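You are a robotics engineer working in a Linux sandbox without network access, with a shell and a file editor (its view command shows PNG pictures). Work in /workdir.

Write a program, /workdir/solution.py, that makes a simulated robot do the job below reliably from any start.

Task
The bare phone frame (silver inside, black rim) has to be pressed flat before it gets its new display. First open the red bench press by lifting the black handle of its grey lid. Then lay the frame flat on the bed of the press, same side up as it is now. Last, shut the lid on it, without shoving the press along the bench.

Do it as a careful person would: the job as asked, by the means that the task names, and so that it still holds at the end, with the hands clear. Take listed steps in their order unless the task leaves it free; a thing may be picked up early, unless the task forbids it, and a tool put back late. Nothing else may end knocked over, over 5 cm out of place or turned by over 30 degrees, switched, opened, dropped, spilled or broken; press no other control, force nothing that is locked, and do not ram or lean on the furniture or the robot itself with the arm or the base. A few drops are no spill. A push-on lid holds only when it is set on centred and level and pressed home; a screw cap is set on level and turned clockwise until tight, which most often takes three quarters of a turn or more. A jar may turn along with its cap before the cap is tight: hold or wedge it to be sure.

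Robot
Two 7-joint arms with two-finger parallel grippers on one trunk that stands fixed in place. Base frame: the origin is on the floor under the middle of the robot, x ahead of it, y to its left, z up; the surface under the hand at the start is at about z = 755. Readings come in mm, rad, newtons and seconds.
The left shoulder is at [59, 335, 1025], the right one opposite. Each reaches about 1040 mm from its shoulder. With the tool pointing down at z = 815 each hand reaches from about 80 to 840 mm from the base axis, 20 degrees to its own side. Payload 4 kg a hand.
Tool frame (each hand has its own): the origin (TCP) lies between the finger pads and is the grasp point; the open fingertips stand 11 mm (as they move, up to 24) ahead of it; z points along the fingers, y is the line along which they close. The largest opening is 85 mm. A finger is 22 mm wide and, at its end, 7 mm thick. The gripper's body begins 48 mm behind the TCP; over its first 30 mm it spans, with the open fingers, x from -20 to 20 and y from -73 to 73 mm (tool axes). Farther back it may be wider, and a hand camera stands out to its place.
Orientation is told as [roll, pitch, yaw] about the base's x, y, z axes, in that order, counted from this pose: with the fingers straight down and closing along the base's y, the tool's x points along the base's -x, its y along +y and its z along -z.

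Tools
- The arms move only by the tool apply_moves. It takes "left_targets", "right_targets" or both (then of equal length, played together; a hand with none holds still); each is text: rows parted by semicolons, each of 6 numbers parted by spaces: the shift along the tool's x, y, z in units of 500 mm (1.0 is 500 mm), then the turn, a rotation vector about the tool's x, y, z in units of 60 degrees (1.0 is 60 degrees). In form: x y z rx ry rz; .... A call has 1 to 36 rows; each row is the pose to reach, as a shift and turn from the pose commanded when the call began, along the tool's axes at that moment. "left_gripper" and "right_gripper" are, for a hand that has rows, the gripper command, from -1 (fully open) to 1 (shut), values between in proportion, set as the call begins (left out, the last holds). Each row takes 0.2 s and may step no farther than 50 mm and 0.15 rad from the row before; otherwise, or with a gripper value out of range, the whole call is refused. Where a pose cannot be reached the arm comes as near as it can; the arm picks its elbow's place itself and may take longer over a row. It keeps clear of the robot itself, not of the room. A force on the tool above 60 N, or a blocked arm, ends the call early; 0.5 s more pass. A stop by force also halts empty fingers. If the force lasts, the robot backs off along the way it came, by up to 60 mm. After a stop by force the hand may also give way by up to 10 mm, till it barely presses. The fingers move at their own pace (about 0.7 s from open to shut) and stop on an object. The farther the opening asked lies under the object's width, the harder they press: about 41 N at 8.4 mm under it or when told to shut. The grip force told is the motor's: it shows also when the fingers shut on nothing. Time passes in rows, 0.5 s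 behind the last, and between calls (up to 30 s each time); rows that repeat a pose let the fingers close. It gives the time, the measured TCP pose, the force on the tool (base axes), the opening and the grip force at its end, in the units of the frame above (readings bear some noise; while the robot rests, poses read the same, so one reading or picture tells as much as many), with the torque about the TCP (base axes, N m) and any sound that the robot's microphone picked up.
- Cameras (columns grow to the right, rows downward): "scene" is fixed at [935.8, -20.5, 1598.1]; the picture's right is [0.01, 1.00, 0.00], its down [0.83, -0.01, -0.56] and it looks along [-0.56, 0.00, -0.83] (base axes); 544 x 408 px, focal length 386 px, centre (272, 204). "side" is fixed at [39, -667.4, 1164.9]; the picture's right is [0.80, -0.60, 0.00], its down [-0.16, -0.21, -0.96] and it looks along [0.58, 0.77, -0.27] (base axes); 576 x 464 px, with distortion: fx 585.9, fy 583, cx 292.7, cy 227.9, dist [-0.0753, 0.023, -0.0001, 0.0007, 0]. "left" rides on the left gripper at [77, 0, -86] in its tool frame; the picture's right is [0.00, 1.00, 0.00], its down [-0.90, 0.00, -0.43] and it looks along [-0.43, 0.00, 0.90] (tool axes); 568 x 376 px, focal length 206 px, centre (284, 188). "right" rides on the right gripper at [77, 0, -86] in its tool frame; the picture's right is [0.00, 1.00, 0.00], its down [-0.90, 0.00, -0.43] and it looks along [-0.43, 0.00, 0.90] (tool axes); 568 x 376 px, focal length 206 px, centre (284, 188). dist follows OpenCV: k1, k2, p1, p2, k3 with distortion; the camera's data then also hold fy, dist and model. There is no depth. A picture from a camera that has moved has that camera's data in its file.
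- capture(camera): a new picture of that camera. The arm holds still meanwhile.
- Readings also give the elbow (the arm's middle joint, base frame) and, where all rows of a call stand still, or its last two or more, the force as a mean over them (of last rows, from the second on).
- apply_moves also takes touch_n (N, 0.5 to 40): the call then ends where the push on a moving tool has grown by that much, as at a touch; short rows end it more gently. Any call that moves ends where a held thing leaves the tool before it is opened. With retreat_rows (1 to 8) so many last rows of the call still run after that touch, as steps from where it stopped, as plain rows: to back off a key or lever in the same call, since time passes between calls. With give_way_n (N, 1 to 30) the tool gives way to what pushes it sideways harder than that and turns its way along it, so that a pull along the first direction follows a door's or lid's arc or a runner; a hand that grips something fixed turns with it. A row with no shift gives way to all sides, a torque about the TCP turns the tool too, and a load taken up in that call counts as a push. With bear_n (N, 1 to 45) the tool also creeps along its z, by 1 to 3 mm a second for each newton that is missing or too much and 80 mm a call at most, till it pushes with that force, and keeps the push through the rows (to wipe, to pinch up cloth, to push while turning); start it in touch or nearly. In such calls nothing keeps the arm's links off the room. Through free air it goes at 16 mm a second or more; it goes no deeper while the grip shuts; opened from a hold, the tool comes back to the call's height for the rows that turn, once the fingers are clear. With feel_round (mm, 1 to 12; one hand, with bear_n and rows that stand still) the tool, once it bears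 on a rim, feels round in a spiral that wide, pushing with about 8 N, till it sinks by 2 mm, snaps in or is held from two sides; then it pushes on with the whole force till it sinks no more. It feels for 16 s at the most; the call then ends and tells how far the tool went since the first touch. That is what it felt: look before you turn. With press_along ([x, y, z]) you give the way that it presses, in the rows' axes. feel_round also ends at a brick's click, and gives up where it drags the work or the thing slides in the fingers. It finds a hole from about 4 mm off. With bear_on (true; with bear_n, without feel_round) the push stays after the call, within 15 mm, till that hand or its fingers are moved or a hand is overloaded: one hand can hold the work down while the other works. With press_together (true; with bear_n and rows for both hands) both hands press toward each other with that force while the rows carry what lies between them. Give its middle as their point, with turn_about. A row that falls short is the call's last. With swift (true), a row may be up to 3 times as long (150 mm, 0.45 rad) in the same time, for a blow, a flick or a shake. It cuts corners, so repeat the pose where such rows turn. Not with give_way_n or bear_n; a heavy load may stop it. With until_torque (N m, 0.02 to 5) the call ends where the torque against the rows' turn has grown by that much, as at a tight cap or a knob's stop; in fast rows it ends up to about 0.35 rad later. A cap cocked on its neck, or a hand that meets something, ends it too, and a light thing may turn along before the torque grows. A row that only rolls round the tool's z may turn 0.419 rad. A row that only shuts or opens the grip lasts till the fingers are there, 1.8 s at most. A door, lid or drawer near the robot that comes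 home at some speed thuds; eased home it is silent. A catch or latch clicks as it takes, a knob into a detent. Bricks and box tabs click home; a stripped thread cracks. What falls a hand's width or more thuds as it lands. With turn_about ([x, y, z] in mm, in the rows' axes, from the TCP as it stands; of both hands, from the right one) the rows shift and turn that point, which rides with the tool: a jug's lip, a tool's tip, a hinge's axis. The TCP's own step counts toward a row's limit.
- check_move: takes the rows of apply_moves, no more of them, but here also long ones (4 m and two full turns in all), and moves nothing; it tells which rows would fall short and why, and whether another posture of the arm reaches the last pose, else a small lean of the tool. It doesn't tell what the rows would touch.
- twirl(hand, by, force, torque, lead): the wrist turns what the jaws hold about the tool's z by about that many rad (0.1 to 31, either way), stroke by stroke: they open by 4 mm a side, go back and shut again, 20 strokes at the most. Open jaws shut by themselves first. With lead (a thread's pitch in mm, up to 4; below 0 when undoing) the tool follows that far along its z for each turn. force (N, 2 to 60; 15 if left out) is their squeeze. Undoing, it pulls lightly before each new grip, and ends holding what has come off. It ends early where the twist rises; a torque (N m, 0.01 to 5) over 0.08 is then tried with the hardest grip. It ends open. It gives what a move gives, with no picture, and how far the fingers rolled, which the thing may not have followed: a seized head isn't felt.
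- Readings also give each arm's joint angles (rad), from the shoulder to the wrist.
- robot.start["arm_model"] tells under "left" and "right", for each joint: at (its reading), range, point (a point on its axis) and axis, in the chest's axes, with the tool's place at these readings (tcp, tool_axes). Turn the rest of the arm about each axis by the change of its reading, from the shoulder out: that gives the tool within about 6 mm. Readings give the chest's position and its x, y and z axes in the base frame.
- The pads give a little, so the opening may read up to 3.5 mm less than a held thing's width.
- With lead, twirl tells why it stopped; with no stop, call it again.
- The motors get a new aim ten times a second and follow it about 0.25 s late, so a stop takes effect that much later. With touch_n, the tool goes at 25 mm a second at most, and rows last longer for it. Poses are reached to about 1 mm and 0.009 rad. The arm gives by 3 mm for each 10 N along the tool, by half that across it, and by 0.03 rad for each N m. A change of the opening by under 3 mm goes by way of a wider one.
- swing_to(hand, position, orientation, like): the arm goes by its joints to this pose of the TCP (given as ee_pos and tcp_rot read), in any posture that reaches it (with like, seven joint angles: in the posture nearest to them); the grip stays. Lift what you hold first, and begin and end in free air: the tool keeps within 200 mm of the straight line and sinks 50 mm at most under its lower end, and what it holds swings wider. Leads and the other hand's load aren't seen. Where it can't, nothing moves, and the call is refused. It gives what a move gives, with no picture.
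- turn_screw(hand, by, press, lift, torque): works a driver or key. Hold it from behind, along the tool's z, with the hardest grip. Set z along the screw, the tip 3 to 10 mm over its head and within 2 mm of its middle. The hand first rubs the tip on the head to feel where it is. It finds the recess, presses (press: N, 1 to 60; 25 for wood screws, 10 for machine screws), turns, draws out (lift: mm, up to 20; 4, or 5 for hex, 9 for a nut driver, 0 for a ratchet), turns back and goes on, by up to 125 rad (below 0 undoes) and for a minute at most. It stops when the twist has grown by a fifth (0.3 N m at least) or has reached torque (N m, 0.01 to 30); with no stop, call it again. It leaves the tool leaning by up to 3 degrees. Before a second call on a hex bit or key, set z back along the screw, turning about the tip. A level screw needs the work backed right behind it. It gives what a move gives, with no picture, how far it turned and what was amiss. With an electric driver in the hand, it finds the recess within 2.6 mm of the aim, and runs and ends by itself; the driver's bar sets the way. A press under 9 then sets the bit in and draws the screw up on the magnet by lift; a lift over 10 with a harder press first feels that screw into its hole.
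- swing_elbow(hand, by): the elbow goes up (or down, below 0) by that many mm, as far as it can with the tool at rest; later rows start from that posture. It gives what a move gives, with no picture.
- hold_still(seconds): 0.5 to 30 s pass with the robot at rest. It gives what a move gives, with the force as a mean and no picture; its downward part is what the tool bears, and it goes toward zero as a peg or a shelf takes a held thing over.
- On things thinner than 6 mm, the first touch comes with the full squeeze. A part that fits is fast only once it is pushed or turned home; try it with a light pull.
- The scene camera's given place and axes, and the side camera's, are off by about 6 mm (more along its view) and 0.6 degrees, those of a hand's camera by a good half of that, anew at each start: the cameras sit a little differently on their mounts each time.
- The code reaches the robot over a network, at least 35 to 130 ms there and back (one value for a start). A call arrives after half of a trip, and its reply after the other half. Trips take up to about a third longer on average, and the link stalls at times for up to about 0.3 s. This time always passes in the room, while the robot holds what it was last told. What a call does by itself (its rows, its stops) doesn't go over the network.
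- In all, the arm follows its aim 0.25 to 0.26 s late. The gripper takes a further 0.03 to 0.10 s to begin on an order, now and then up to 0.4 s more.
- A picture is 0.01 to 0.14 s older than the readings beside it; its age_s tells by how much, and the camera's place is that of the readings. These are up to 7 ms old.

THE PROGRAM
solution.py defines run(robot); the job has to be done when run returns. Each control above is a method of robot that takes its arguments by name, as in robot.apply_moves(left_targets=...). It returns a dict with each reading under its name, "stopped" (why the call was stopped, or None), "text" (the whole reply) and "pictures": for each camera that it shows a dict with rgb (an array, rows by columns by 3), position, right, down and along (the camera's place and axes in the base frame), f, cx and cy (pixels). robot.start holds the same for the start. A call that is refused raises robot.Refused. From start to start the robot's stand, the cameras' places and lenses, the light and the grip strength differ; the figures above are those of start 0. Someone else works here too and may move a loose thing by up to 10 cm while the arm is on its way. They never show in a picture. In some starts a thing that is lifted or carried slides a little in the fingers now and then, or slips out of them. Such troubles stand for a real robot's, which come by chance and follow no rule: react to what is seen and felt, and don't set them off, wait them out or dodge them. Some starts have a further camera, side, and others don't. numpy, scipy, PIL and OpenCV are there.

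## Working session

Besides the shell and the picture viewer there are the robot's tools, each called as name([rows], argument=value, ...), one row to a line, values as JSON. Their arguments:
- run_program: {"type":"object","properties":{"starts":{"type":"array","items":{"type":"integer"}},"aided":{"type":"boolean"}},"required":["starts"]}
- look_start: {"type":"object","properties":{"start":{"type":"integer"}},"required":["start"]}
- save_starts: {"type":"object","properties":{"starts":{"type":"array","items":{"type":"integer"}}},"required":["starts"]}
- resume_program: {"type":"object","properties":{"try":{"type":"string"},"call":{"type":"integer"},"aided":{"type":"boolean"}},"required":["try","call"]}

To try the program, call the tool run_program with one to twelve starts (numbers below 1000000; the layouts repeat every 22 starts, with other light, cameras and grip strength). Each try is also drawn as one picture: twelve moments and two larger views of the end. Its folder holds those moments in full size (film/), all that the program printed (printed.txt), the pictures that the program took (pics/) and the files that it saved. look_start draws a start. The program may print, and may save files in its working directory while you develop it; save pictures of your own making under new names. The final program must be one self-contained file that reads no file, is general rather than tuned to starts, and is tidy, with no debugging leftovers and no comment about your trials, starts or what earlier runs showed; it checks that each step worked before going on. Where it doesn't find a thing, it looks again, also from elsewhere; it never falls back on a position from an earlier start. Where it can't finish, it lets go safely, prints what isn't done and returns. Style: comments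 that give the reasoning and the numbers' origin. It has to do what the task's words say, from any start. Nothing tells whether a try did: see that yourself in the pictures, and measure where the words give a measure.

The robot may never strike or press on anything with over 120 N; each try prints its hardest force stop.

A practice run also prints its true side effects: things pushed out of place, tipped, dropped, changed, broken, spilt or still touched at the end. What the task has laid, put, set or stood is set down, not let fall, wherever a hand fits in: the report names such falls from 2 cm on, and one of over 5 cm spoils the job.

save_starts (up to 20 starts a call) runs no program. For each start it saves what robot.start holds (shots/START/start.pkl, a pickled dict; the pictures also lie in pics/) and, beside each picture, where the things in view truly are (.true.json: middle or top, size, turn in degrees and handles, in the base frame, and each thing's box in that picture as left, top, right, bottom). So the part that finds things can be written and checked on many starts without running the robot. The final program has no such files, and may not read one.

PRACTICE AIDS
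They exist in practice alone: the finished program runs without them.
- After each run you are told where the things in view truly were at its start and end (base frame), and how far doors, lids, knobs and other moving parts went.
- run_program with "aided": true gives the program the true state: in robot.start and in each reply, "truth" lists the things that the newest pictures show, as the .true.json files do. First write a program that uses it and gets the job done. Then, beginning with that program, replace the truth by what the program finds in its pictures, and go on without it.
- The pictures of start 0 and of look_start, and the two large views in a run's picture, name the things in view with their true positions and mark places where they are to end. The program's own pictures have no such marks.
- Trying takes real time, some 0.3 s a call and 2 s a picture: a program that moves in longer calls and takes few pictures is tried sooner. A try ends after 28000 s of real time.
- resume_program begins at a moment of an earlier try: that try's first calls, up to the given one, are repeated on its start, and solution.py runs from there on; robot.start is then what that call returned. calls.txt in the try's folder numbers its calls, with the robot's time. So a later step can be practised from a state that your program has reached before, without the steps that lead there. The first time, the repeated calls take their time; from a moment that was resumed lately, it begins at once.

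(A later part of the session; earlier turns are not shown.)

```bash
cd /workdir; cat dev/mk.sh; cat dev/part1.py
```

```text
#!/bin/bash
cd /workdir; if [ "$1" = final ]; then cat dev/part1.py dev/part2.py > solution.py; else cat dev/part1.py dev/part2.py dev/log.py $1 > solution.py; fi; python -c "import ast;ast.parse(open('solution.py').read())" && wc -l solution.py
"""Open the bench press, lay the phone frame on its bed and shut the lid on it.

The left hand does the work. Things are found by matching models of their edges: roughly
in all cameras at once, then to about a millimetre in the hand's camera. Lengths are in mm,
angles in degrees and forces in N.
"""
from collections import namedtuple

import cv2
import numpy as np
from scipy.ndimage import map_coordinates
from scipy.spatial.transform import Rotation

X, Y, Z = np.eye(3)


class Trouble(Exception):
    """A step that cannot be finished; the text says why."""


# ------------------------------------------------------------------------------ geometry

class Pose:
    """A place and an orientation; a @ b is b, told in the axes of a."""

    def __init__(self, p=(0, 0, 0), R=np.eye(3)):
        self.p, self.R = np.array(p, float), R

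    def __matmul__(self, other):
        return Pose(self.at(other.p), self.R @ other.R)

    def at(self, points):
        return np.asarray(points) @ self.R.T + self.p

    def inverse(self):
        return Pose(-self.p @ self.R, self.R.T)

    def moved(self, by):
        """The same orientation, shifted in the outer axes."""
        return Pose(self.p + by, self.R)

    @property
    def yaw(self):
        return np.degrees(np.arctan2(self.R[1, 0], self.R[0, 0]))

    @property
    def roll(self):
        """The slope of its y axis."""
        return np.degrees(np.arcsin(self.R[2, 1]))

    @property
    def tilt(self):
        return np.degrees(np.arccos(np.clip(self.R[2, 2], -1, 1)))

    @property
    def rotvec(self):
        return Rotation.from_matrix(self.R).as_rotvec(degrees=True)


def turn(axis, degrees=1.0):
    return Pose(R=Rotation.from_rotvec(np.multiply(axis, degrees), degrees=True).as_matrix())


def shift(x, y, z):
    return Pose((x, y, z))


def distance(a, b):
    return np.linalg.norm(a.p - b.p)


def unit(vector):
    return vector / np.linalg.norm(vector)


# -------------------------------------------------------------- the things and the gripper
# Sizes were measured in close pictures of the things themselves. No place is assumed.

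BENCH_Z = 755           # from the robot's description; only a first guess for the search

# Axes of the press: origin in the middle of the hinge, x from the handle's side to the
# back, y along the hinge, z up. The lid turns about y.
HINGE_HEIGHT = 37       # over the bench
BED = shift(-53.5, 0, -18)                   # middle of the dark mat, which is 85 x 179
HANDLE = shift(-82, 0, 37.5)                 # middle of its bar, with the lid level
HANDLE_RADIUS = 5
HANDLE_OPENING = 28     # fits between the bar and the lid, with 9 to spare on each side of the bar
LID_BOXES = (((-46, 0, -3), (50, 87, 8)), ((-82, 0, 24), (5, 42, 19)))   # middles and half sizes
LID_EMPTY, LID_OPEN = -4.3, 110              # resting on the bare bed; at its back stop

# Axes of the phone frame: origin in the middle of its top, x towards its black end piece.
FRAME_LENGTH, FRAME_WIDTH, FRAME_HEIGHT = 154, 70, 6
PLATE_MIDDLE = -6       # the silver plate runs from x = -69.8 to 57.8

FINGER_WIDTH, FINGER_THICKNESS, FULL_OPENING = 22, 7, 85


def tips_ahead(opening):
    """How far the fingertips stand ahead of the TCP: 11 open, 24 shut, on 57.5 mm links."""
    return np.sqrt(57.5 ** 2 - (opening / 2 - 5.5) ** 2) - 33


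# An edge model has a row for each sample: point (3), direction (3), channel, radius and
# whether it rides on the lid. Seen from above, the channel is higher left of the direction.
WHITE, RED, BRIGHT = 0, 1, 2


def edge(start, end, channel, z=0, spacing=8, radius=0, on_lid=False):
    start, end = np.append(start, z), np.append(end, z)
    length = np.linalg.norm(end - start)
    count = max(1, round(length / spacing))
    return np.array([[*(start + (end - start) * (k + 0.5) / count), *((end - start) / length),
                      channel, radius, on_lid] for k in range(count)])


def outline(corners, channel, closed=True, **options):
    ends = corners[1:] + corners[:1] if closed else corners[1:]
    return np.vstack([edge(a, b, channel, **options) for a, b in zip(corners, ends)])


def box(x0, x1, y0, y1):
    return [(x0, y0), (x1, y0), (x1, y1), (x0, y1)]


def frame_details():
    """Rails with ten teeth each, the plate's ends, a cross rib, two slots and a label."""
    parts = [edge((-69.8, 28), (-69.8, 7), WHITE, spacing=4),
             edge((-69.8, -5), (-69.8, -28), WHITE, spacing=4),
             edge((57.8, -28), (57.8, 26), WHITE, spacing=6),
             edge((-34.6, 27), (-34.6, -25), WHITE), edge((-33, -25), (-33, 27), WHITE),
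             edge((52.6, 8), (52.6, 15), WHITE, spacing=3),
             edge((52.6, -9), (52.6, 1), WHITE, spacing=3),
             outline(box(63.3, 69.1, 8.3, 20), WHITE, spacing=3)]
    for tooth in -57.7 + 12.4 * np.arange(10):
        for x, y in ((tooth, 34.9), (tooth - 6.2, 33)):
            parts += [edge((x - 1, -y), (x + 1, -y), WHITE), edge((x + 1, y), (x - 1, y), WHITE)]
    return np.vstack(parts)


FRAME_PLATE = outline(box(-69.8, 57.8, -33.5, 33.5), WHITE)
FRAME_DETAILS = frame_details()
PRESS_BASE = outline([(-15, 99.7), (-102.6, 99.7), (-102.6, -99.7), (-15, -99.7)], RED,
                     closed=False, z=-21)
PRESS_MAT = outline(box(-96, -11, -89.6, 89.6)[::-1], RED, z=-18)
PRESS_LID = outline([(4, -86.4), (4, 86.4), (-95, 86.4), (-95, 63), (-23.3, 63), (-23.3, 46.7),
                     (-95, 46.7), (-95, -46.7), (-23.3, -46.7), (-23.3, -63), (-95, -63),
                     (-95, -86.4)], WHITE, z=5, on_lid=True)
PRESS_HANDLE = outline([(HANDLE.p[0], -28), (HANDLE.p[0], 28)], BRIGHT, z=HANDLE.p[2],
                       spacing=5, radius=HANDLE_RADIUS, on_lid=True)


def press_edges(lid):
    """What shows of the press from above with its lid at this angle."""
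    return np.vstack([PRESS_BASE, PRESS_HANDLE] + [PRESS_LID] * int(lid < 40)
                     + [PRESS_MAT] * int(lid > 80))


def placed(edges, pose, lid=0):
    """The samples' points and directions in the base frame."""
    swung, on_lid = pose @ turn(Y, lid), edges[:, 8:] > 0
    return (np.where(on_lid, swung.at(edges[:, :3]), pose.at(edges[:, :3])),
            np.where(on_lid, edges[:, 3:6] @ swung.R.T, edges[:, 3:6] @ pose.R.T))


# -------------------------------------------------------------------------------- vision

class View:
    """One picture from the hand's camera, with the hand's pose and opening at that time."""

    def __init__(self, picture, mount, tool, opening):
        axes = np.column_stack([picture["right"], picture["down"], picture["along"]])
        self.told = Pose(picture["position"], Rotation.from_matrix(axes).as_matrix())
        self.mount, self.tool, self.opening = mount, tool, opening
        self.focal = np.array([picture["f"], picture.get("fy", picture["f"])])
        self.centre = np.array([picture["cx"], picture["cy"]]) - 0.5
        self.dist = picture.get("dist")
        self.cover = None       # the pose of a phone frame that hides what lies under it
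        rgb = cv2.GaussianBlur(np.float32(picture["rgb"]), (0, 0), 0.7)
        red, green, white = rgb[..., 0], rgb[..., 1], rgb.min(axis=2)
        self.size = np.array(red.shape[::-1])
        # Plain values place an edge without bias; logarithms make contrast the same in any light.
        self.plain = [white, red - green, green]
        self.log = [np.log(white + 10), np.log((red + 10) / (green + 10)), np.log(green + 10)]

    def project(self, points, mount=None):
        """The points' pixels, and the pixels that one mm covers there."""
        local = (self.told @ (mount or self.mount)).inverse().at(points)
        depth = np.maximum(local[..., 2], 1)
        x, y = np.clip(local[..., 0] / depth, -2, 2), np.clip(local[..., 1] / depth, -2, 2)
        if self.dist is not None:
            k1, k2, p1, p2, k3 = self.dist
            r2 = np.minimum(x * x + y * y, 1)
            gain = 1 + r2 * (k1 + r2 * (k2 + r2 * k3))
            x, y = (x * gain + 2 * p1 * x * y + p2 * (r2 + 2 * x * x),
                    y * gain + 2 * p2 * x * y + p1 * (r2 + 2 * y * y))
        return np.stack([x, y], axis=-1) * self.focal + self.centre, self.focal[0] / depth

    def shows(self, points):
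        """Which points lie in the picture, and not behind the gripper or the covering frame."""
        def crossing(pose, axis, level):
            """Whether and where the lines of sight cross a plane, told in the pose's axes."""
            eye, ends = pose.inverse().at(self.told.p), pose.inverse().at(points)
            part = (level - eye[axis]) / (ends[:, axis] - eye[axis] + 1e-9)
            return (part > 0) & (part < 1), (eye + part[:, None] * (ends - eye)).T

        pixels = self.project(points)[0]
        seen = np.all((pixels > 3) & (pixels < self.size - 4), axis=1)
        for level in (-FINGER_WIDTH / 2, 0, FINGER_WIDTH / 2 + 3):
            crosses, (_, y, z) = crossing(self.tool, 0, level)
            out, back = abs(y) - self.opening / 2, tips_ahead(self.opening) - z
            finger = (back > -2) & (out > -1.5) & (out < FINGER_THICKNESS + 4)
            links = (back > 33) & (out > 30 - back) & (out < 45)
            palm = (z < -40) & (abs(y) < 80)
            seen &= ~(crosses & (finger | links | palm))
        if self.cover:
            crosses, (x, y, _) = crossing(self.cover, 2, 0)
            seen &= ~(crosses & (abs(x) < FRAME_LENGTH / 2 + 4) & (abs(y) < FRAME_WIDTH / 2 + 4))
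        return seen

    def tint(self, points):
        """How far the colour at most of the points is from grey (0.1 is a tenth)."""
        spots = self.project(points)[0].T[::-1]
        white, red, green = (map_coordinates(channel, spots, order=1, mode="nearest")
                             for channel in self.log)
        return np.median(np.maximum(abs(red), green - white))

    def trace(self, edges, pose, lid):
        """Where the samples should show, and the way in which their channel should rise."""
        points, directions = placed(edges, pose, lid)
        pixels, scale = self.project(points)
        ahead = self.project(points + directions)[0] - pixels
        normals = ahead[:, ::-1] * [1, -1] / (np.linalg.norm(ahead, axis=1)[:, None] + 1e-9)
        return pixels + normals * (edges[:, 7] * scale)[:, None], normals, self.shows(points)

    @staticmethod
    def profiles(channels, edges, pixels, normals, offsets):
        """Each sample's channel, read across its edge."""
        spots = pixels[:, None] + normals[:, None] * np.asarray(offsets)[:, None]
        values = [map_coordinates(channel, [spots[..., 1], spots[..., 0]], order=1, mode="nearest")
                  for channel in channels]
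        return np.choose(edges[:, 6:7].astype(int), values)

    def contrast(self, edges, pose, lid=0):
        """For each sample that shows, the rise of its channel across it (0.1 is a tenth)."""
        pixels, normals, seen = self.trace(edges, pose, lid)
        low, high = self.profiles(self.log, edges, pixels, normals, [-1.25, 1.25]).T
        return np.where(seen, high - low, 0)

    def find(self, edges, pose, lid, reach):
        """The steepest rise within reach (pixels) of each sample: where, and whether it is one."""
        pixels, normals, seen = self.trace(edges, pose, lid)
        offsets = np.arange(-reach - 0.75, reach + 0.76, 0.25)
        values = self.profiles(self.plain, edges, pixels, normals, offsets)
        rises, offsets = values[:, 6:] - values[:, :-6], offsets[3:-3]
        best = np.argmax(rises * (1 - 0.4 * (offsets / reach) ** 2), axis=1)
        # A rise of 5 grey levels stands clear of the grain that is left after the blur.
        found = seen & (abs(offsets[best]) < reach) & (rises.max(axis=1) > 5)
        return pixels + normals * offsets[best][:, None], normals, found, seen


def sweep(view, edges, around, span, heights, slope=Pose(), lid=0, turned=180):
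    """The three poses within span of a place at which the edges show best, the best first.

    The view is laid out on the planes of the model, so that one pass of array shifts scores
    every place at once. Each sample counts up to a contrast of 0.4 and no more: a whole
    outline then beats a few strong edges. Steps of 4 mm and 5 degrees suit the fit's reach.
    """
    cell, margin = 4, 36        # 36 cells hold the press, which reaches 143 mm from its origin
    count = 2 * round(span / cell) + 1
    steps = cell * (np.arange(count + 2 * margin) - count // 2 - margin)
    grid = np.stack(np.broadcast_arrays(around[0] + steps[:, None], around[1] + steps, 0), axis=-1)
    edges = edges[edges[:, 7] == 0][::2]
    points, directions = placed(edges, slope, lid)
    across = 4.5 * np.cross(Z, directions)
    layers = list(zip(edges[:, 6].astype(int), 10 * np.round(points[:, 2] / 10)))
    best, where = np.zeros((count, count), np.float32), np.zeros((count, count, 2))
    for height in heights:
        plans = {}
        for channel, z in set(layers):
            pixels, scale = view.project(grid + (height + z) * Z)
            blurred = cv2.GaussianBlur(view.log[channel], (0, 0), 0.4 * cell * np.median(scale))
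            plans[channel, z] = cv2.remap(blurred, np.float32(pixels), None, cv2.INTER_LINEAR,
                                          borderMode=cv2.BORDER_REPLICATE)
        for yaw in range(-turned, turned, 5):
            highs, lows = (np.rint(turn(Z, yaw).at(points + side) / cell).astype(int) + margin
                           for side in (across, -across))
            score = sum(np.clip(plans[layer][a:a + count, b:b + count]
                                - plans[layer][c:c + count, d:d + count], -0.4, 0.4)
                        for layer, (a, b, _), (c, d, _) in zip(layers, highs, lows))
            where[score > best] = height, yaw
            best = np.maximum(best, score)
    peaks = np.argwhere(best == cv2.dilate(best, np.ones((15, 15))))
    return [Pose(grid[i + margin, j + margin] + where[i, j, 0] * Z) @ turn(Z, where[i, j, 1]) @ slope
            for i, j in sorted(peaks, key=lambda peak: -best[tuple(peak)])[:3]]


Fit = namedtuple("Fit", "pose lid mount quality")

# How far a fit may stray: shifts along and turns about the thing's own axes; 0 holds it.
SLOPE_HELD = (20, 20, 20, 0, 0, 10)
ON_ITS_PLANE = (20, 20, 0, 0, 0, 10)
ANY_WAY = (20, 20, 20, 5, 5, 10)
MOUNT_ERROR = (3, 3, 3, 0.35, 0.35, 0.35)    # from the robot's description


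def fit(views, edges, pose, slack, lid=0, reaches=(8, 5, 3, 2, 1.5), calibrate=False):
    """Draw the model onto the edges in the views, seeking them ever nearer.

    The lid's angle is fitted along where the model has a lid, and with calibrate so is the
    error of the camera's mount. The quality is the share of the samples in sight that lie on
    an edge; it is taken for both directions of edges, and the worse counts, because a model
    that has slid along its length still matches all its long edges.
    """
    slack = np.r_[slack, 5 * edges[:, 8].max(), np.multiply(MOUNT_ERROR, calibrate)]
    free, told_mount = slack > 0, views[0].mount

    def state(values):
        change = np.zeros(len(slack))
        change[free] = values * slack[free]
        return (pose @ Pose(change[:3]) @ turn(change[3:6]), lid + change[6],
                told_mount @ Pose(change[7:10]) @ turn(change[10:]))

    def misses(values, targets):
        new_pose, new_lid, mount = state(values)
        points, result = placed(edges, new_pose, new_lid)[0], []
        for view, (spots, normals, found, _) in zip(views, targets):
            pixels, scale = view.project(points, mount)
            miss = np.sum((pixels - spots) * normals, axis=1) + edges[:, 7] * scale
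            result.append(np.where(found, miss, 0))
        return np.array(result)

    values, each = np.zeros(free.sum()), np.eye(free.sum())
    for reach in np.repeat(reaches, 3):
        targets = [view.find(edges, *state(values)[:2], reach) for view in views]
        miss = misses(values, targets).ravel()
        slopes = np.array([misses(values + 0.01 * row, targets).ravel() - miss for row in each]) / 0.01
        step = 0 * values
        for _ in range(5):
            # Far misses are mostly other edges, and count less. The whole slack costs as much
            # as one sample that is off by 0.3 pixels, which is their scatter.
            weighted = slopes / (1 + (4 * (miss + step @ slopes) / reach) ** 2)
            step = -np.linalg.solve(weighted @ slopes.T + 0.3 ** 2 * each,
                                    weighted @ miss + 0.3 ** 2 * values)
        values = values + step
        for view in views:
            view.mount = state(values)[2]
    seen = np.array([target[3] for target in targets])
    hit = np.array([target[2] for target in targets]) & (abs(misses(values, targets)) < 0.8)
    lengthwise = abs(edges[:, 3]) > 0.5
    # Less than 0.4 of the model in sight proves little.
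    quality = min(hit[:, group].sum() / max(seen[:, group].sum(), 0.4 * group.sum())
                  for group in (lengthwise, ~lengthwise))
    return Fit(*state(values), quality)


def best_of(fits, enough=1.0):
    """The first fit that is good enough, or else the best one."""
    tried = []
    for result in fits:
        tried.append(result)
        if result.quality >= enough:
            break
    return max(tried, key=lambda result: result.quality)


def fit_frame(view, guess):
    """Fit the plate, then the details. Only they tell which way round the frame is.

    A rough guess can lead the fit to a false slope, so it is also tried with its slope held.
    """
    plates = [fit([view], FRAME_PLATE, guess, slack, reaches=(8, 5, 3)).pose
              for slack in (SLOPE_HELD, ANY_WAY)]
    plates += [plate @ shift(2 * PLATE_MIDDLE, 0, 0) @ turn(Z, 180) for plate in plates]
    seen = best_of(fit([view], FRAME_DETAILS, plate, ANY_WAY, reaches=(3, 2, 1.5))
                   for plate in plates)
    # A rough surface has edges everywhere and fits any model; the plate is told by its grey.
    grey = view.tint(seen.pose.at(np.outer(np.arange(-65, 55, 5), X))) < 0.25
    return seen._replace(quality=seen.quality * grey)


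def lid_angle(view, press):
    """The angle at which the handle's bar shows best as a dark stripe."""
    angles = np.arange(LID_EMPTY - 1, LID_OPEN + 3, 0.5)
    return angles[np.argmax([np.clip(view.contrast(PRESS_HANDLE, press, angle), -0.5, 0.5).sum()
                             for angle in angles])]
```

```bash
cd /workdir; cat -n dev/part2.py
```

```text
     1	
     2	
     3	# ------------------------------------------------------------------------------ the hand
     4	
     5	DOWN = Pose(R=np.diag([-1.0, 1.0, -1.0]))    # the tool at roll, pitch and yaw 0
     6	SHOULDER = np.array([59, 335, 1025])         # the left one, from the robot's description
     7	WRIST = shift(0, 0, -310)                    # from the arm's model
     8	ARM_REACH = 722         # shoulder to wrist; the arm's model gives 735 with a straight elbow
     9	
    10	
    11	def aim(heading, lean=0):
    12	    """Fingers down and closing across the heading; the hand leans along it, camera uppermost."""
    13	    return turn(Z, heading) @ turn(Y, lean) @ DOWN
    14	
    15	
    16	def fingertips(place, opening):
    17	    """The tool pose that has the lower corners of its leaning fingertips at this pose."""
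    18	    return place @ shift(FINGER_WIDTH / 2, 0, -tips_ahead(opening))
    19	
    20	
    21	def within_reach(pose):
    22	    """The pose, drawn level towards the shoulder as far as the arm needs."""
    23	    arm = (pose @ WRIST).p - SHOULDER
    24	    allowed = np.sqrt(max(ARM_REACH ** 2 - arm[2] ** 2, 0))
    25	    return pose.moved(arm * [1, 1, 0] * min(allowed / np.hypot(*arm[:2]) - 1, 0))
    26	
    27	
    28	def looking_at(place, orientation, away):
    29	    """What lies on the tool's axis shows near the middle of the picture, clear of the fingers."""
    30	    return within_reach(Pose(place, orientation.R) @ shift(0, 0, -away))
    31	
    32	
    33	def hand_points():
    34	    """Points all through the open hand: fingers, knuckles, body, wrist and camera."""
    35	    backs = (-12, 10, 45, 78, 90, 200)
    36	    half_x, half_y = (11, 11, 15, 20, 42, 45), (47, 52, 71, 71, 45, 45)
    37	    body = [(x * np.interp(back, backs, half_x), y * np.interp(back, backs, half_y), -back)
    38	            for back in range(-12, 200, 8) for x in np.linspace(-1, 1, 7)
    39	            for y in np.linspace(-1, 1, 13) if back < 90 or x * x + y * y < 1.2]
    40	    camera = [(x, y, z) for x in (60, 80, 100) for y in range(-45, 46, 15) for z in (-75, -100)]
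    41	    return np.array(body + camera)
    42	
    43	
    44	HAND_POINTS = hand_points()
    45	
    46	
    47	class Hand:
    48	    """One arm, moved by poses in the base frame."""
    49	
    50	    def __init__(self, robot, side):
    51	        self.robot, self.side, self.reply = robot, side, robot.start
    52	        self.mount = Pose()     # how far the camera sits from where it is said to
    53	
    54	    @property
    55	    def pose(self):
    56	        turned = Rotation.from_euler("xyz", self.reply[self.side + "_tcp_rot"]).as_matrix()
    57	        return Pose(self.reply[self.side + "_ee_pos"], turned) @ DOWN
    58	
    59	    @property
    60	    def opening(self):
    61	        return self.reply[self.side + "_width"]
    62	
    63	    def play(self, poses, opening=None, start=None, **options):
    64	        """Go through the poses, one to a row; False if a stop or the arm's reach cut that short.
    65	
    66	        Rows count from the measured pose, which takes out the arm's standing error. Under a
    67	        load the arm gives way; then start tells the pose that it was last sent to.
    68	        """
    69	        start = start or self.pose
    70	        if opening is not None:
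    71	            options[self.side + "_gripper"] = 1 - 2 * opening / FULL_OPENING
    72	        for first in range(0, len(poses), 36):
    73	            batch = poses[first:first + 36]
    74	            steps = [start.inverse() @ pose for pose in batch]
    75	            options[self.side + "_targets"] = "; ".join(
    76	                " ".join(f"{value:.6f}" for value in (*step.p / 500, *step.rotvec / 60))
    77	                for step in steps)
    78	            self.reply = self.robot.apply_moves(**options)
    79	            start = batch[-1]
    80	            if self.reply["stopped"] or distance(self.pose, start) > 12:
    81	                return False
    82	        return True
    83	
    84	    def move(self, *targets, step=40, **options):
    85	        """Straight lines through the targets, in rows of at most step mm and 7 degrees."""
    86	        poses, last = [], self.pose
    87	        for target in targets:
    88	            turning = (last.inverse() @ target).rotvec
    89	            count = int(max(distance(last, target) / step, np.linalg.norm(turning) / 7)) + 1
    90	            poses += [last.moved((target.p - last.p) * part) @ turn(turning, part)
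    91	                      for part in np.arange(1, count + 1) / count]
    92	            last = target
    93	        return self.play(poses, **options)
    94	
    95	    def approach(self, target, **options):
    96	        """Move close to things: slowly, and stopping at 8 N, well above the force's noise."""
    97	        if not self.move(target, step=10, touch_n=8, **options):
    98	            raise Trouble("the hand met something in its way")
    99	
   100	    def travel(self, target, level, opening):
   101	        """Up to a level that clears what lies between, across, and down to the target."""
   102	        up, over = (within_reach(pose.moved(max(level - pose.p[2], 0) * Z))
   103	                    for pose in (self.pose, target))
   104	        risen = distance(self.pose, up) < 5 or self.move(up)
   105	        if not (risen and self.move(over, opening=opening)):
   106	            raise Trouble("the arm was stopped on its way")
   107	        if distance(over, target) > 1:
   108	            self.approach(target)
   109	
   110	    def grip(self, opening):
   111	        # Four rows outlast the fingers' delay and travel.
   112	        self.play([self.pose] * 4, opening)
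   113	
   114	    def look(self):
   115	        picture = self.robot.capture(camera=self.side)["pictures"][self.side]
   116	        return View(picture, self.mount, self.pose, self.opening)
   117	
   118	
   119	# ------------------------------------------------------------------------------- the job
   120	
   121	WORK_AREA, WORK_SPAN = (580, 0), 400         # the stretch of bench that the arms can reach
   122	LOOKOUTS = ((540, 120), (480, -100), (620, 20), (400, 200))      # spread over it
   123	SEARCH_SPAN = 130       # a thing may have been moved by 100 since it was last seen
   124	TRUSTED, CERTAIN = 0.5, 0.65                 # qualities of a fit; chance gives about 0.4
   125	
   126	PINCH_OPENING = 80      # 5 to spare on each side of the frame
   127	STEEPEST_ROLL = 25      # beyond it the bench keeps the lower finger from the frame's side
   128	SET_DOWN = BED.p[0] - 25                     # nearer the hinge, the knuckles would meet the lid
   129	
   130	
   131	class Job:
   132	    def __init__(self, robot):
   133	        self.robot, self.hand = robot, Hand(robot, "left")
   134	        self.press, self.lid = None, LID_EMPTY      # as last seen
   135	        self.frame = None                           # as last seen or let go
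   136	        self.holding = None                         # "lid" or "frame"
   137	        self.in_hand = None                         # the held frame, in the tool's axes
   138	        self.laid = False                           # whether the hand set it on the bed
   139	        self.misses = 0                             # failed pinches of it where it now lies
   140	
   141	    @property
   142	    def bench(self):
   143	        return self.press.p[2] - HINGE_HEIGHT if self.press else BENCH_Z
   144	
   145	    def travel(self, tool, opening):
   146	        # The open lid stands 130 over the bench; this leaves the fingertips 25 over that.
   147	        self.hand.travel(tool, self.bench + 180, opening)
   148	
   149	    def look_from(self, tool):
   150	        self.travel(tool, FULL_OPENING)
   151	        return self.hand.look()
   152	
   153	    def wide_views(self):
   154	        """Pictures from one lookout after another, well over anything that stands on a bench."""
   155	        for x, y in LOOKOUTS:
   156	            # At a lean of 25 degrees the camera looks straight down.
   157	            yield self.look_from(shift(x, y, self.bench + 330) @ aim(90, 25))
   158	
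   159	    def room(self, tool):
   160	        """The least distance from the open hand to the lid and its handle."""
   161	        points = (self.press @ turn(Y, self.lid)).inverse().at(tool.at(HAND_POINTS))
   162	        return min(np.linalg.norm(np.maximum(abs(points - middle) - half, 0), axis=1).min()
   163	                   for middle, half in LID_BOXES)
   164	
   165	    # ---- the press
   166	
   167	    def press_in(self, view, near, lids, span=SEARCH_SPAN, slack=SLOPE_HELD):
   168	        """The press in a view, where it is thought to be or else around there; or None."""
   169	        def fits():
   170	            for lid in lids:
   171	                yield fit([view], press_edges(lid), near, slack, lid)
   172	            for lid in lids:
   173	                # Its outline is much the same from behind; but it stands to be worked from here.
   174	                for guess in sweep(view, press_edges(lid), near.p, span, [near.p[2]], lid=lid,
   175	                                   turned=60):
   176	                    yield fit([view], press_edges(lid), guess, slack, lid)
   177	
   178	        seen = best_of(fits(), CERTAIN)
   179	        return seen if seen.quality > TRUSTED else None
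   180	
   181	    def find_press(self):
   182	        """Look from afar, then from three sides. That also tells how the hand's camera sits."""
   183	        middle = shift(*WORK_AREA, BENCH_Z + HINGE_HEIGHT)
   184	        for wide in self.wide_views():
   185	            views, seen = [wide], self.press_in(wide, middle, [LID_EMPTY], WORK_SPAN)
   186	            for orientation in (aim(0), aim(90), aim(90, 40)):
   187	                if seen:
   188	                    views.append(self.look_from(looking_at(seen.pose.at(BED.p), orientation, 165)))
   189	                    seen = self.press_in(views[-1], seen.pose, [LID_EMPTY])
   190	            if seen:
   191	                seen = fit(views, press_edges(LID_EMPTY), seen.pose, SLOPE_HELD, LID_EMPTY,
   192	                           calibrate=True)
   193	                if seen.quality > CERTAIN:
   194	                    self.press, self.hand.mount = seen.pose, seen.mount
   195	                    return
   196	        raise Trouble("the press was not found")
   197	
   198	    def see_press(self):
   199	        """Look from over the hinge, where the handle shows at every angle of the lid."""
   200	        for spot in ((-20, 0, 0), (-70, 0, 0), (-20, 50, 0), (-40, -40, 60)):
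   201	            view = self.look_from(looking_at(self.press.at(spot), self.press @ aim(90, 20), 170))
   202	            view.cover = self.frame
   203	            lids = [lid_angle(view, self.press), self.lid]
   204	            seen = self.press_in(view, self.press, lids, slack=ON_ITS_PLANE)
   205	            if seen:
   206	                moved = distance(seen.pose, self.press)
   207	                self.press, self.lid = seen.pose, seen.lid
   208	                if moved < 20:          # else it was seen from the side: look again
   209	                    return
   210	        raise Trouble("the press was lost from sight")
   211	
   212	    def on_handle(self, lid):
   213	        """The tool with its fingers round the handle's bar and the lid at this angle.
   214	
   215	        The bar is round and rolls between the pads, so the hand need not turn with the lid. It
   216	        leans just enough to keep the knuckles off it: 20 degrees forward, then 20 back.
   217	        """
   218	        lean = np.interp(lid, (LID_EMPTY, LID_OPEN), (-20, 20))
   219	        bar = Pose((self.press @ turn(Y, lid) @ HANDLE).p, self.press.R)
   220	        return bar @ turn(Y, lean) @ aim(90) @ shift(0, 0, -8)
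   221	
   222	    def lead_lid(self, begin, end, step, **options):
   223	        """Lead the held handle along its arc, by step degrees to a row."""
   224	        angles = np.linspace(begin, end, int(abs(end - begin) / step) + 2)
   225	        poses = [self.on_handle(angle) for angle in angles]
   226	        return self.hand.play(poses[1:], start=poses[0], **options)
   227	
   228	    def swing_lid(self, end):
   229	        """Take the handle, lead the lid to one end of its way and let go."""
   230	        hand, grasp = self.hand, self.on_handle(self.lid)
   231	        self.travel(grasp @ shift(0, 0, -30), HANDLE_OPENING)
   232	        hand.approach(grasp)
   233	        self.holding = "lid"
   234	        # 4.3 under the bar's width gives some 20 N: firm, yet the bar can roll.
   235	        hand.grip(2 * HANDLE_RADIUS - 4.3)
   236	        if hand.opening < 2 * HANDLE_RADIUS - 2.5:
   237	            raise Trouble("the fingers missed the handle")
   238	        # Ease the lid off and ease it home, until its stop or the frame takes it. The touch
   239	        # stays far below the push that would slide the press.
   240	        first, last = np.clip([self.lid, end], 7, LID_OPEN - 10)
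   241	        if not (self.lead_lid(self.lid, first, 1) and self.lead_lid(first, last, 4)):
   242	            raise Trouble("the lid did not follow")
   243	        self.lead_lid(last, end, 0.5, touch_n=6)
   244	        self.let_go()
   245	
   246	    def open_lid(self):
   247	        """True if a look shows the lid open; if not, open it."""
   248	        if not self.press:
   249	            self.find_press()
   250	        self.see_press()
   251	        if self.lid > LID_OPEN - 8:
   252	            return True
   253	        self.swing_lid(LID_OPEN)
   254	        return False
   255	
   256	    def shut_lid(self):
   257	        """True if a look shows the lid shut on the frame; if it is open, shut it."""
   258	        self.see_press()
   259	        # On the flat frame the lid lies level; on the bare bed it sinks 4.3 degrees lower.
   260	        if self.lid < LID_EMPTY + 1:
   261	            raise Trouble("the frame is not under the lid")
   262	        if self.lid < 2:
   263	            return True
   264	        self.swing_lid(LID_EMPTY)
   265	        return False
   266	
   267	    # ---- the frame
   268	
   269	    def frame_in(self, view, near, span=SEARCH_SPAN):
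   270	        """The frame in a view: where it is thought to be, flat nearby, or leaning; or None."""
   271	        # It may lie on the bench or on something as high as the press.
   272	        heights = self.bench + FRAME_HEIGHT + np.array([0, 13, 26, 39])
   273	
   274	        def guesses():
   275	            yield near
   276	            yield from sweep(view, FRAME_PLATE, near.p, span, [near.p[2], *heights])
   277	            for slope in (turn(X, 18), turn(X, 36), turn(Y, 15)):
   278	                for height in heights[1:]:
   279	                    yield from sweep(view, FRAME_PLATE, near.p, span, [height], slope)[:2]
   280	
   281	        seen = best_of((fit_frame(view, guess) for guess in guesses()), CERTAIN)
   282	        return seen.pose if seen.quality > TRUSTED and seen.pose.p[2] > self.bench - 15 else None
   283	
   284	    def find_frame(self):
   285	        """Look closely where the frame last was, or else where a wide view shows it."""
   286	        def places():
   287	            yield self.frame
   288	            for wide in self.wide_views():
   289	                yield self.frame_in(wide, shift(*WORK_AREA, self.bench), WORK_SPAN)
   290	
   291	        for place in filter(None, places()):
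   292	            tool = looking_at(place.p, aim(90, 35), 110)
   293	            while self.room(tool) < 15:
   294	                tool = tool.moved(10 * Z)
   295	            self.frame = self.frame_in(self.look_from(tool), place)
   296	            if self.frame:
   297	                return
   298	        raise Trouble("the frame was not found")
   299	
   300	    def pinch(self):
   301	        """How to hold the frame across its width, in its own axes; None if there is no way.
   302	
   303	        Leaning the hand along the frame keeps both fingertips level, brings the wrist nearer
   304	        to the shoulder and has the camera look straight down on what it holds. After a miss
   305	        the fingers try another spot.
   306	        """
   307	        if abs(self.frame.roll) > STEEPEST_ROLL:
   308	            return None
   309	        # Of the two ways to lean, take the one towards the left shoulder.
   310	        heading = 0 if (self.frame.yaw - 45) % 360 < 180 else 180
   311	        for along in (0, 35, -35)[self.misses:]:
   312	            for lean in (35, 25, 45, 15):
   313	                pinch = turn(Z, heading) @ shift(along, 0, -FRAME_HEIGHT) @ aim(0, lean)
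   314	                tools = [fingertips(self.frame @ shift(0, 0, height) @ pinch, PINCH_OPENING)
   315	                         for height in (0, 15, 40)]
   316	                if distance(within_reach(tools[1]), tools[1]) == 0 and min(map(self.room, tools)) > 4:
   317	                    return pinch
   318	        return None
   319	
   320	    def pick_up(self, pinch):
   321	        """Grip the frame; False if a look on the way down shows that it has moved."""
   322	        hand = self.hand
   323	
   324	        def tool(height):
   325	            return fingertips(self.frame @ shift(0, 0, height) @ pinch, PINCH_OPENING)
   326	
   327	        for height in (50, 15):
   328	            self.misses += 1
   329	            hand.approach(within_reach(tool(height)), opening=PINCH_OPENING)
   330	            self.misses -= 1
   331	            before, self.frame = self.frame, self.frame_in(hand.look(), self.frame) or self.frame
   332	            change = before.inverse() @ self.frame
   333	            if self.frame is before or distance(before, self.frame) > 12 or abs(change.yaw) > 12:
   334	                return False
   335	        self.misses += 1
   336	        hand.approach(tool(12))
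   337	        # Feel for the surface under the frame. Beside a rolled frame, the outer corner of the
   338	        # lower finger meets it early, and closing takes that corner away from it.
   339	        hand.move(tool(-5), step=2, touch_n=3)
   340	        rise = np.tan(np.radians(abs(self.frame.roll)))
   341	        gap = (PINCH_OPENING - FRAME_WIDTH) / 2
   342	        height = (hand.pose.p - tool(0).p) @ self.frame.R[:, 2] - gap * rise
   343	        if height > 3 + FINGER_THICKNESS * rise:
   344	            raise Trouble("the fingers landed on something beside the frame")
   345	        # The fingertips advance as they close; they are to end just off that surface.
   346	        advance = tips_ahead(FRAME_WIDTH - 2) - tips_ahead(PINCH_OPENING)
   347	        hand.move(tool(height + 0.8) @ shift(0, 0, -advance))
   348	        self.holding, self.laid = "frame", False
   349	        hand.grip(0)
   350	        self.in_hand = hand.pose.inverse() @ self.frame
   351	        if not self.still_held():
   352	            raise Trouble("the fingers missed the frame")
   353	        self.misses = 0
   354	        return True
   355	
   356	    def still_held(self):
   357	        return abs(self.hand.opening - FRAME_WIDTH) < 4
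   358	
   359	    def carry(self, *places, **options):
   360	        """Take the held frame through these poses, and see how it then lies in the fingers."""
   361	        hand = self.hand
   362	        tools = [within_reach(place @ self.in_hand.inverse()) for place in places]
   363	        arrived = hand.move(*tools, **options)
   364	        self.frame = hand.pose @ self.in_hand
   365	        if not arrived or not self.still_held():
   366	            raise Trouble("the frame slipped out or met something")
   367	        seen = self.frame_in(hand.look(), self.frame)
   368	        if not seen:
   369	            raise Trouble("the frame does not show in the fingers")
   370	        self.frame, self.in_hand = seen, hand.pose.inverse() @ seen
   371	
   372	    def bring_to_bed(self):
   373	        """Carry the frame low, round the open lid: if it slips it falls little and stays face up."""
   374	        def place(x, y, underside):
   375	            end = 90 if self.in_hand.R[0, 0] < 0 else -90       # the hand is to lean to the left
   376	            return self.press @ shift(x, y, underside + FRAME_HEIGHT) @ turn(Z, end)
   377	
   378	        self.carry(self.frame.moved(9 * Z), step=5)
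   379	        x, y, z = self.press.inverse().at(self.frame.p)
   380	        # 9 over the hinge clears the body of the press, and the small things on a bench.
   381	        height = max(z - FRAME_HEIGHT, 9)
   382	        way = [self.frame.moved((height + FRAME_HEIGHT - z) * Z), place(x, y, height)]
   383	        if x > SET_DOWN + 10:
   384	            # Pass on the right, with 30 between the lid and the leaning hand: a brush would
   385	            # tip the lid shut. Until then keep 150 behind the hinge, as the handle reaches back
   386	            # 70 and the knuckles 73 forward. Tall things may stand farther out, so the bend
   387	            # begins no more than 100 before that.
   388	            way.append(place(min(x, 250), y, height))
   389	            y = min(y, -190)
   390	            while self.room(place(20, y, height) @ self.in_hand.inverse()) < 30:
   391	                y -= 5
   392	            way.append(place(min(x, 150), y, height))
   393	        self.carry(*way, place(SET_DOWN, y, height), step=20)
   394	        self.carry(place(SET_DOWN, 0, BED.p[2] + 12), step=15, touch_n=8)
   395	        self.hand.approach(place(SET_DOWN, 0, BED.p[2] + 6) @ self.in_hand.inverse())
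   396	        self.laid = self.still_held()
   397	        self.let_go()
   398	
   399	    def drag(self):
   400	        """Slide a frame that cannot be pinched to a better place, under the shut fingertips."""
   401	        hand, frame = self.hand, self.frame
   402	        spot, to_shoulder = frame.p, unit((SHOULDER - frame.p) * [1, 1, 0])
   403	        heading = 90
   404	        if abs(frame.roll) > 12:
   405	            # It leans on something. Pressed at its upper edge it tips level, and slides onto that.
   406	            uphill = np.sign(frame.roll) * frame.R[:, 1]
   407	            spot, way = frame.p + 22 * uphill, 55 * unit(uphill * [1, 1, 0])
   408	            heading = 45 + (frame.yaw - 45) % 180
   409	        elif np.linalg.norm(frame.p - SHOULDER) > ARM_REACH and not self.misses:
   410	            way, heading = 50 * to_shoulder, np.degrees(np.arctan2(to_shoulder[1], to_shoulder[0]))
   411	        else:
   412	            # Something is in the fingers' way. A short slide does not push it far.
   413	            way = -25 * self.press.R[:, 0]
   414	        tool = fingertips(Pose(spot) @ aim(heading, 30), 0)
   415	        self.misses = 0
   416	        self.travel(tool.moved(20 * Z), 0)
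   417	        if hand.move(tool.moved(-25 * Z), step=3, touch_n=4):
   418	            raise Trouble("the fingertips did not meet the frame")
   419	        hand.move(hand.pose.moved(way), step=3, bear_n=4, press_along=list(-Z @ hand.pose.R))
   420	        self.frame = frame.moved(way)
   421	
   422	    def push(self, frame):
   423	        """Push the frame, told in the bed's axes, one step towards the middle of the bed."""
   424	        bed = self.press @ BED
   425	        if abs(frame.p[1]) > 4:
   426	            # Sideways with the back of the shut fingers.
   427	            opening, side = 0, np.sign(frame.p[1])
   428	            end = np.array([frame.p[0], side * (FRAME_LENGTH / 2 + FINGER_THICKNESS), 2.2])
   429	            begin = end + (frame.p[1] + side * 10) * Y
   430	        else:
   431	            # Forward with two fingers set apart, which also squares the frame.
   432	            opening = 60
   433	            end = np.array([-FRAME_WIDTH / 2 - FINGER_WIDTH / 2, frame.p[1], 2.2])
   434	            begin = end + (frame.p[0] - 8 - 45 * abs(frame.R[0, 0])) * X
   435	        begin, end = (bed @ Pose(place) @ aim(0) @ shift(0, 0, -tips_ahead(opening))
   436	                      for place in (begin, end))
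   437	        self.travel(begin, opening)
   438	        self.hand.move(end, step=3, touch_n=6)
   439	        self.hand.move(self.hand.pose.moved(5 * unit(begin.p - end.p)))
   440	        self.frame = bed @ shift(0, 0, FRAME_HEIGHT) @ turn(Z, 90)
   441	
   442	    def lay_frame(self):
   443	        """Look at the frame, and do the one thing that it needs next."""
   444	        if not self.open_lid():
   445	            return False
   446	        self.find_frame()
   447	        frame = (self.press @ BED).inverse() @ self.frame
   448	        (x, y, z), askew = frame.p, abs(frame.yaw % 180 - 90)
   449	        on_bed = (abs(z - FRAME_HEIGHT) < 6 and frame.tilt < 5
   450	                  and -45 < x < 7 and abs(y) < 40 and askew < 25)
   451	        pinch = None if on_bed and self.laid else self.pinch()
   452	        if pinch:
   453	            if self.pick_up(pinch):
   454	                self.bring_to_bed()
   455	        elif not on_bed:
   456	            self.drag()
   457	        # The bed has 7 to spare across the frame and 11 along it.
   458	        elif x > -3 and abs(y) <= 4 and askew < 2:
   459	            return True
   460	        else:
   461	            self.push(frame)
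   462	        return False
   463	
   464	    # ---- the whole
   465	
   466	    def let_go(self):
   467	        """Put down whatever is held, open the fingers just enough and draw back."""
   468	        hand = self.hand
   469	        if self.holding == "frame":
   470	            if self.still_held():
   471	                hand.move(hand.pose.moved((self.bench - hand.pose.p[2]) * Z), step=5, touch_n=3)
   472	                self.frame = hand.pose @ self.in_hand
   473	            if hand.opening > FRAME_WIDTH / 2:
   474	                hand.grip(min(hand.opening + 7, FULL_OPENING))
   475	        elif self.holding == "lid":
   476	            hand.grip(HANDLE_OPENING)
   477	            hand.move(hand.pose @ shift(0, 0, -30), step=10)
   478	        self.holding = None
   479	
   480	    def repeat(self, step, rounds, troubles):
   481	        """Do a step until it reports success. After trouble, let go and begin it anew."""
   482	        for _ in range(rounds):
   483	            try:
   484	                if step():
   485	                    return
   486	            except (Trouble, self.robot.Refused) as trouble:
   487	                self.let_go()
   488	                troubles -= 1
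   489	                if not troubles:
   490	                    raise Trouble(trouble)
   491	        raise Trouble("it did not come right")
   492	
   493	
   494	def run(robot):
   495	    job = Job(robot)
   496	    steps = [("open the lid", job.open_lid, 6, 3),
   497	             ("lay the frame on the bed", job.lay_frame, 25, 10),
   498	             ("shut the lid on the frame", job.shut_lid, 6, 3)]
   499	    # The right hand waits in front of its own shoulder, out of the left one's way.
   500	    Hand(robot, "right").move(shift(380, -420, 1100) @ DOWN)
   501	    while steps:
   502	        try:
   503	            job.repeat(*steps[0][1:])
   504	        except Trouble as why:
   505	            print(f"Not done: {', '.join(step[0] for step in steps)} ({why}).")
   506	            break
   507	        steps.pop(0)
   508	    job.hand.move(within_reach(job.hand.pose.moved(80 * Z)))
```

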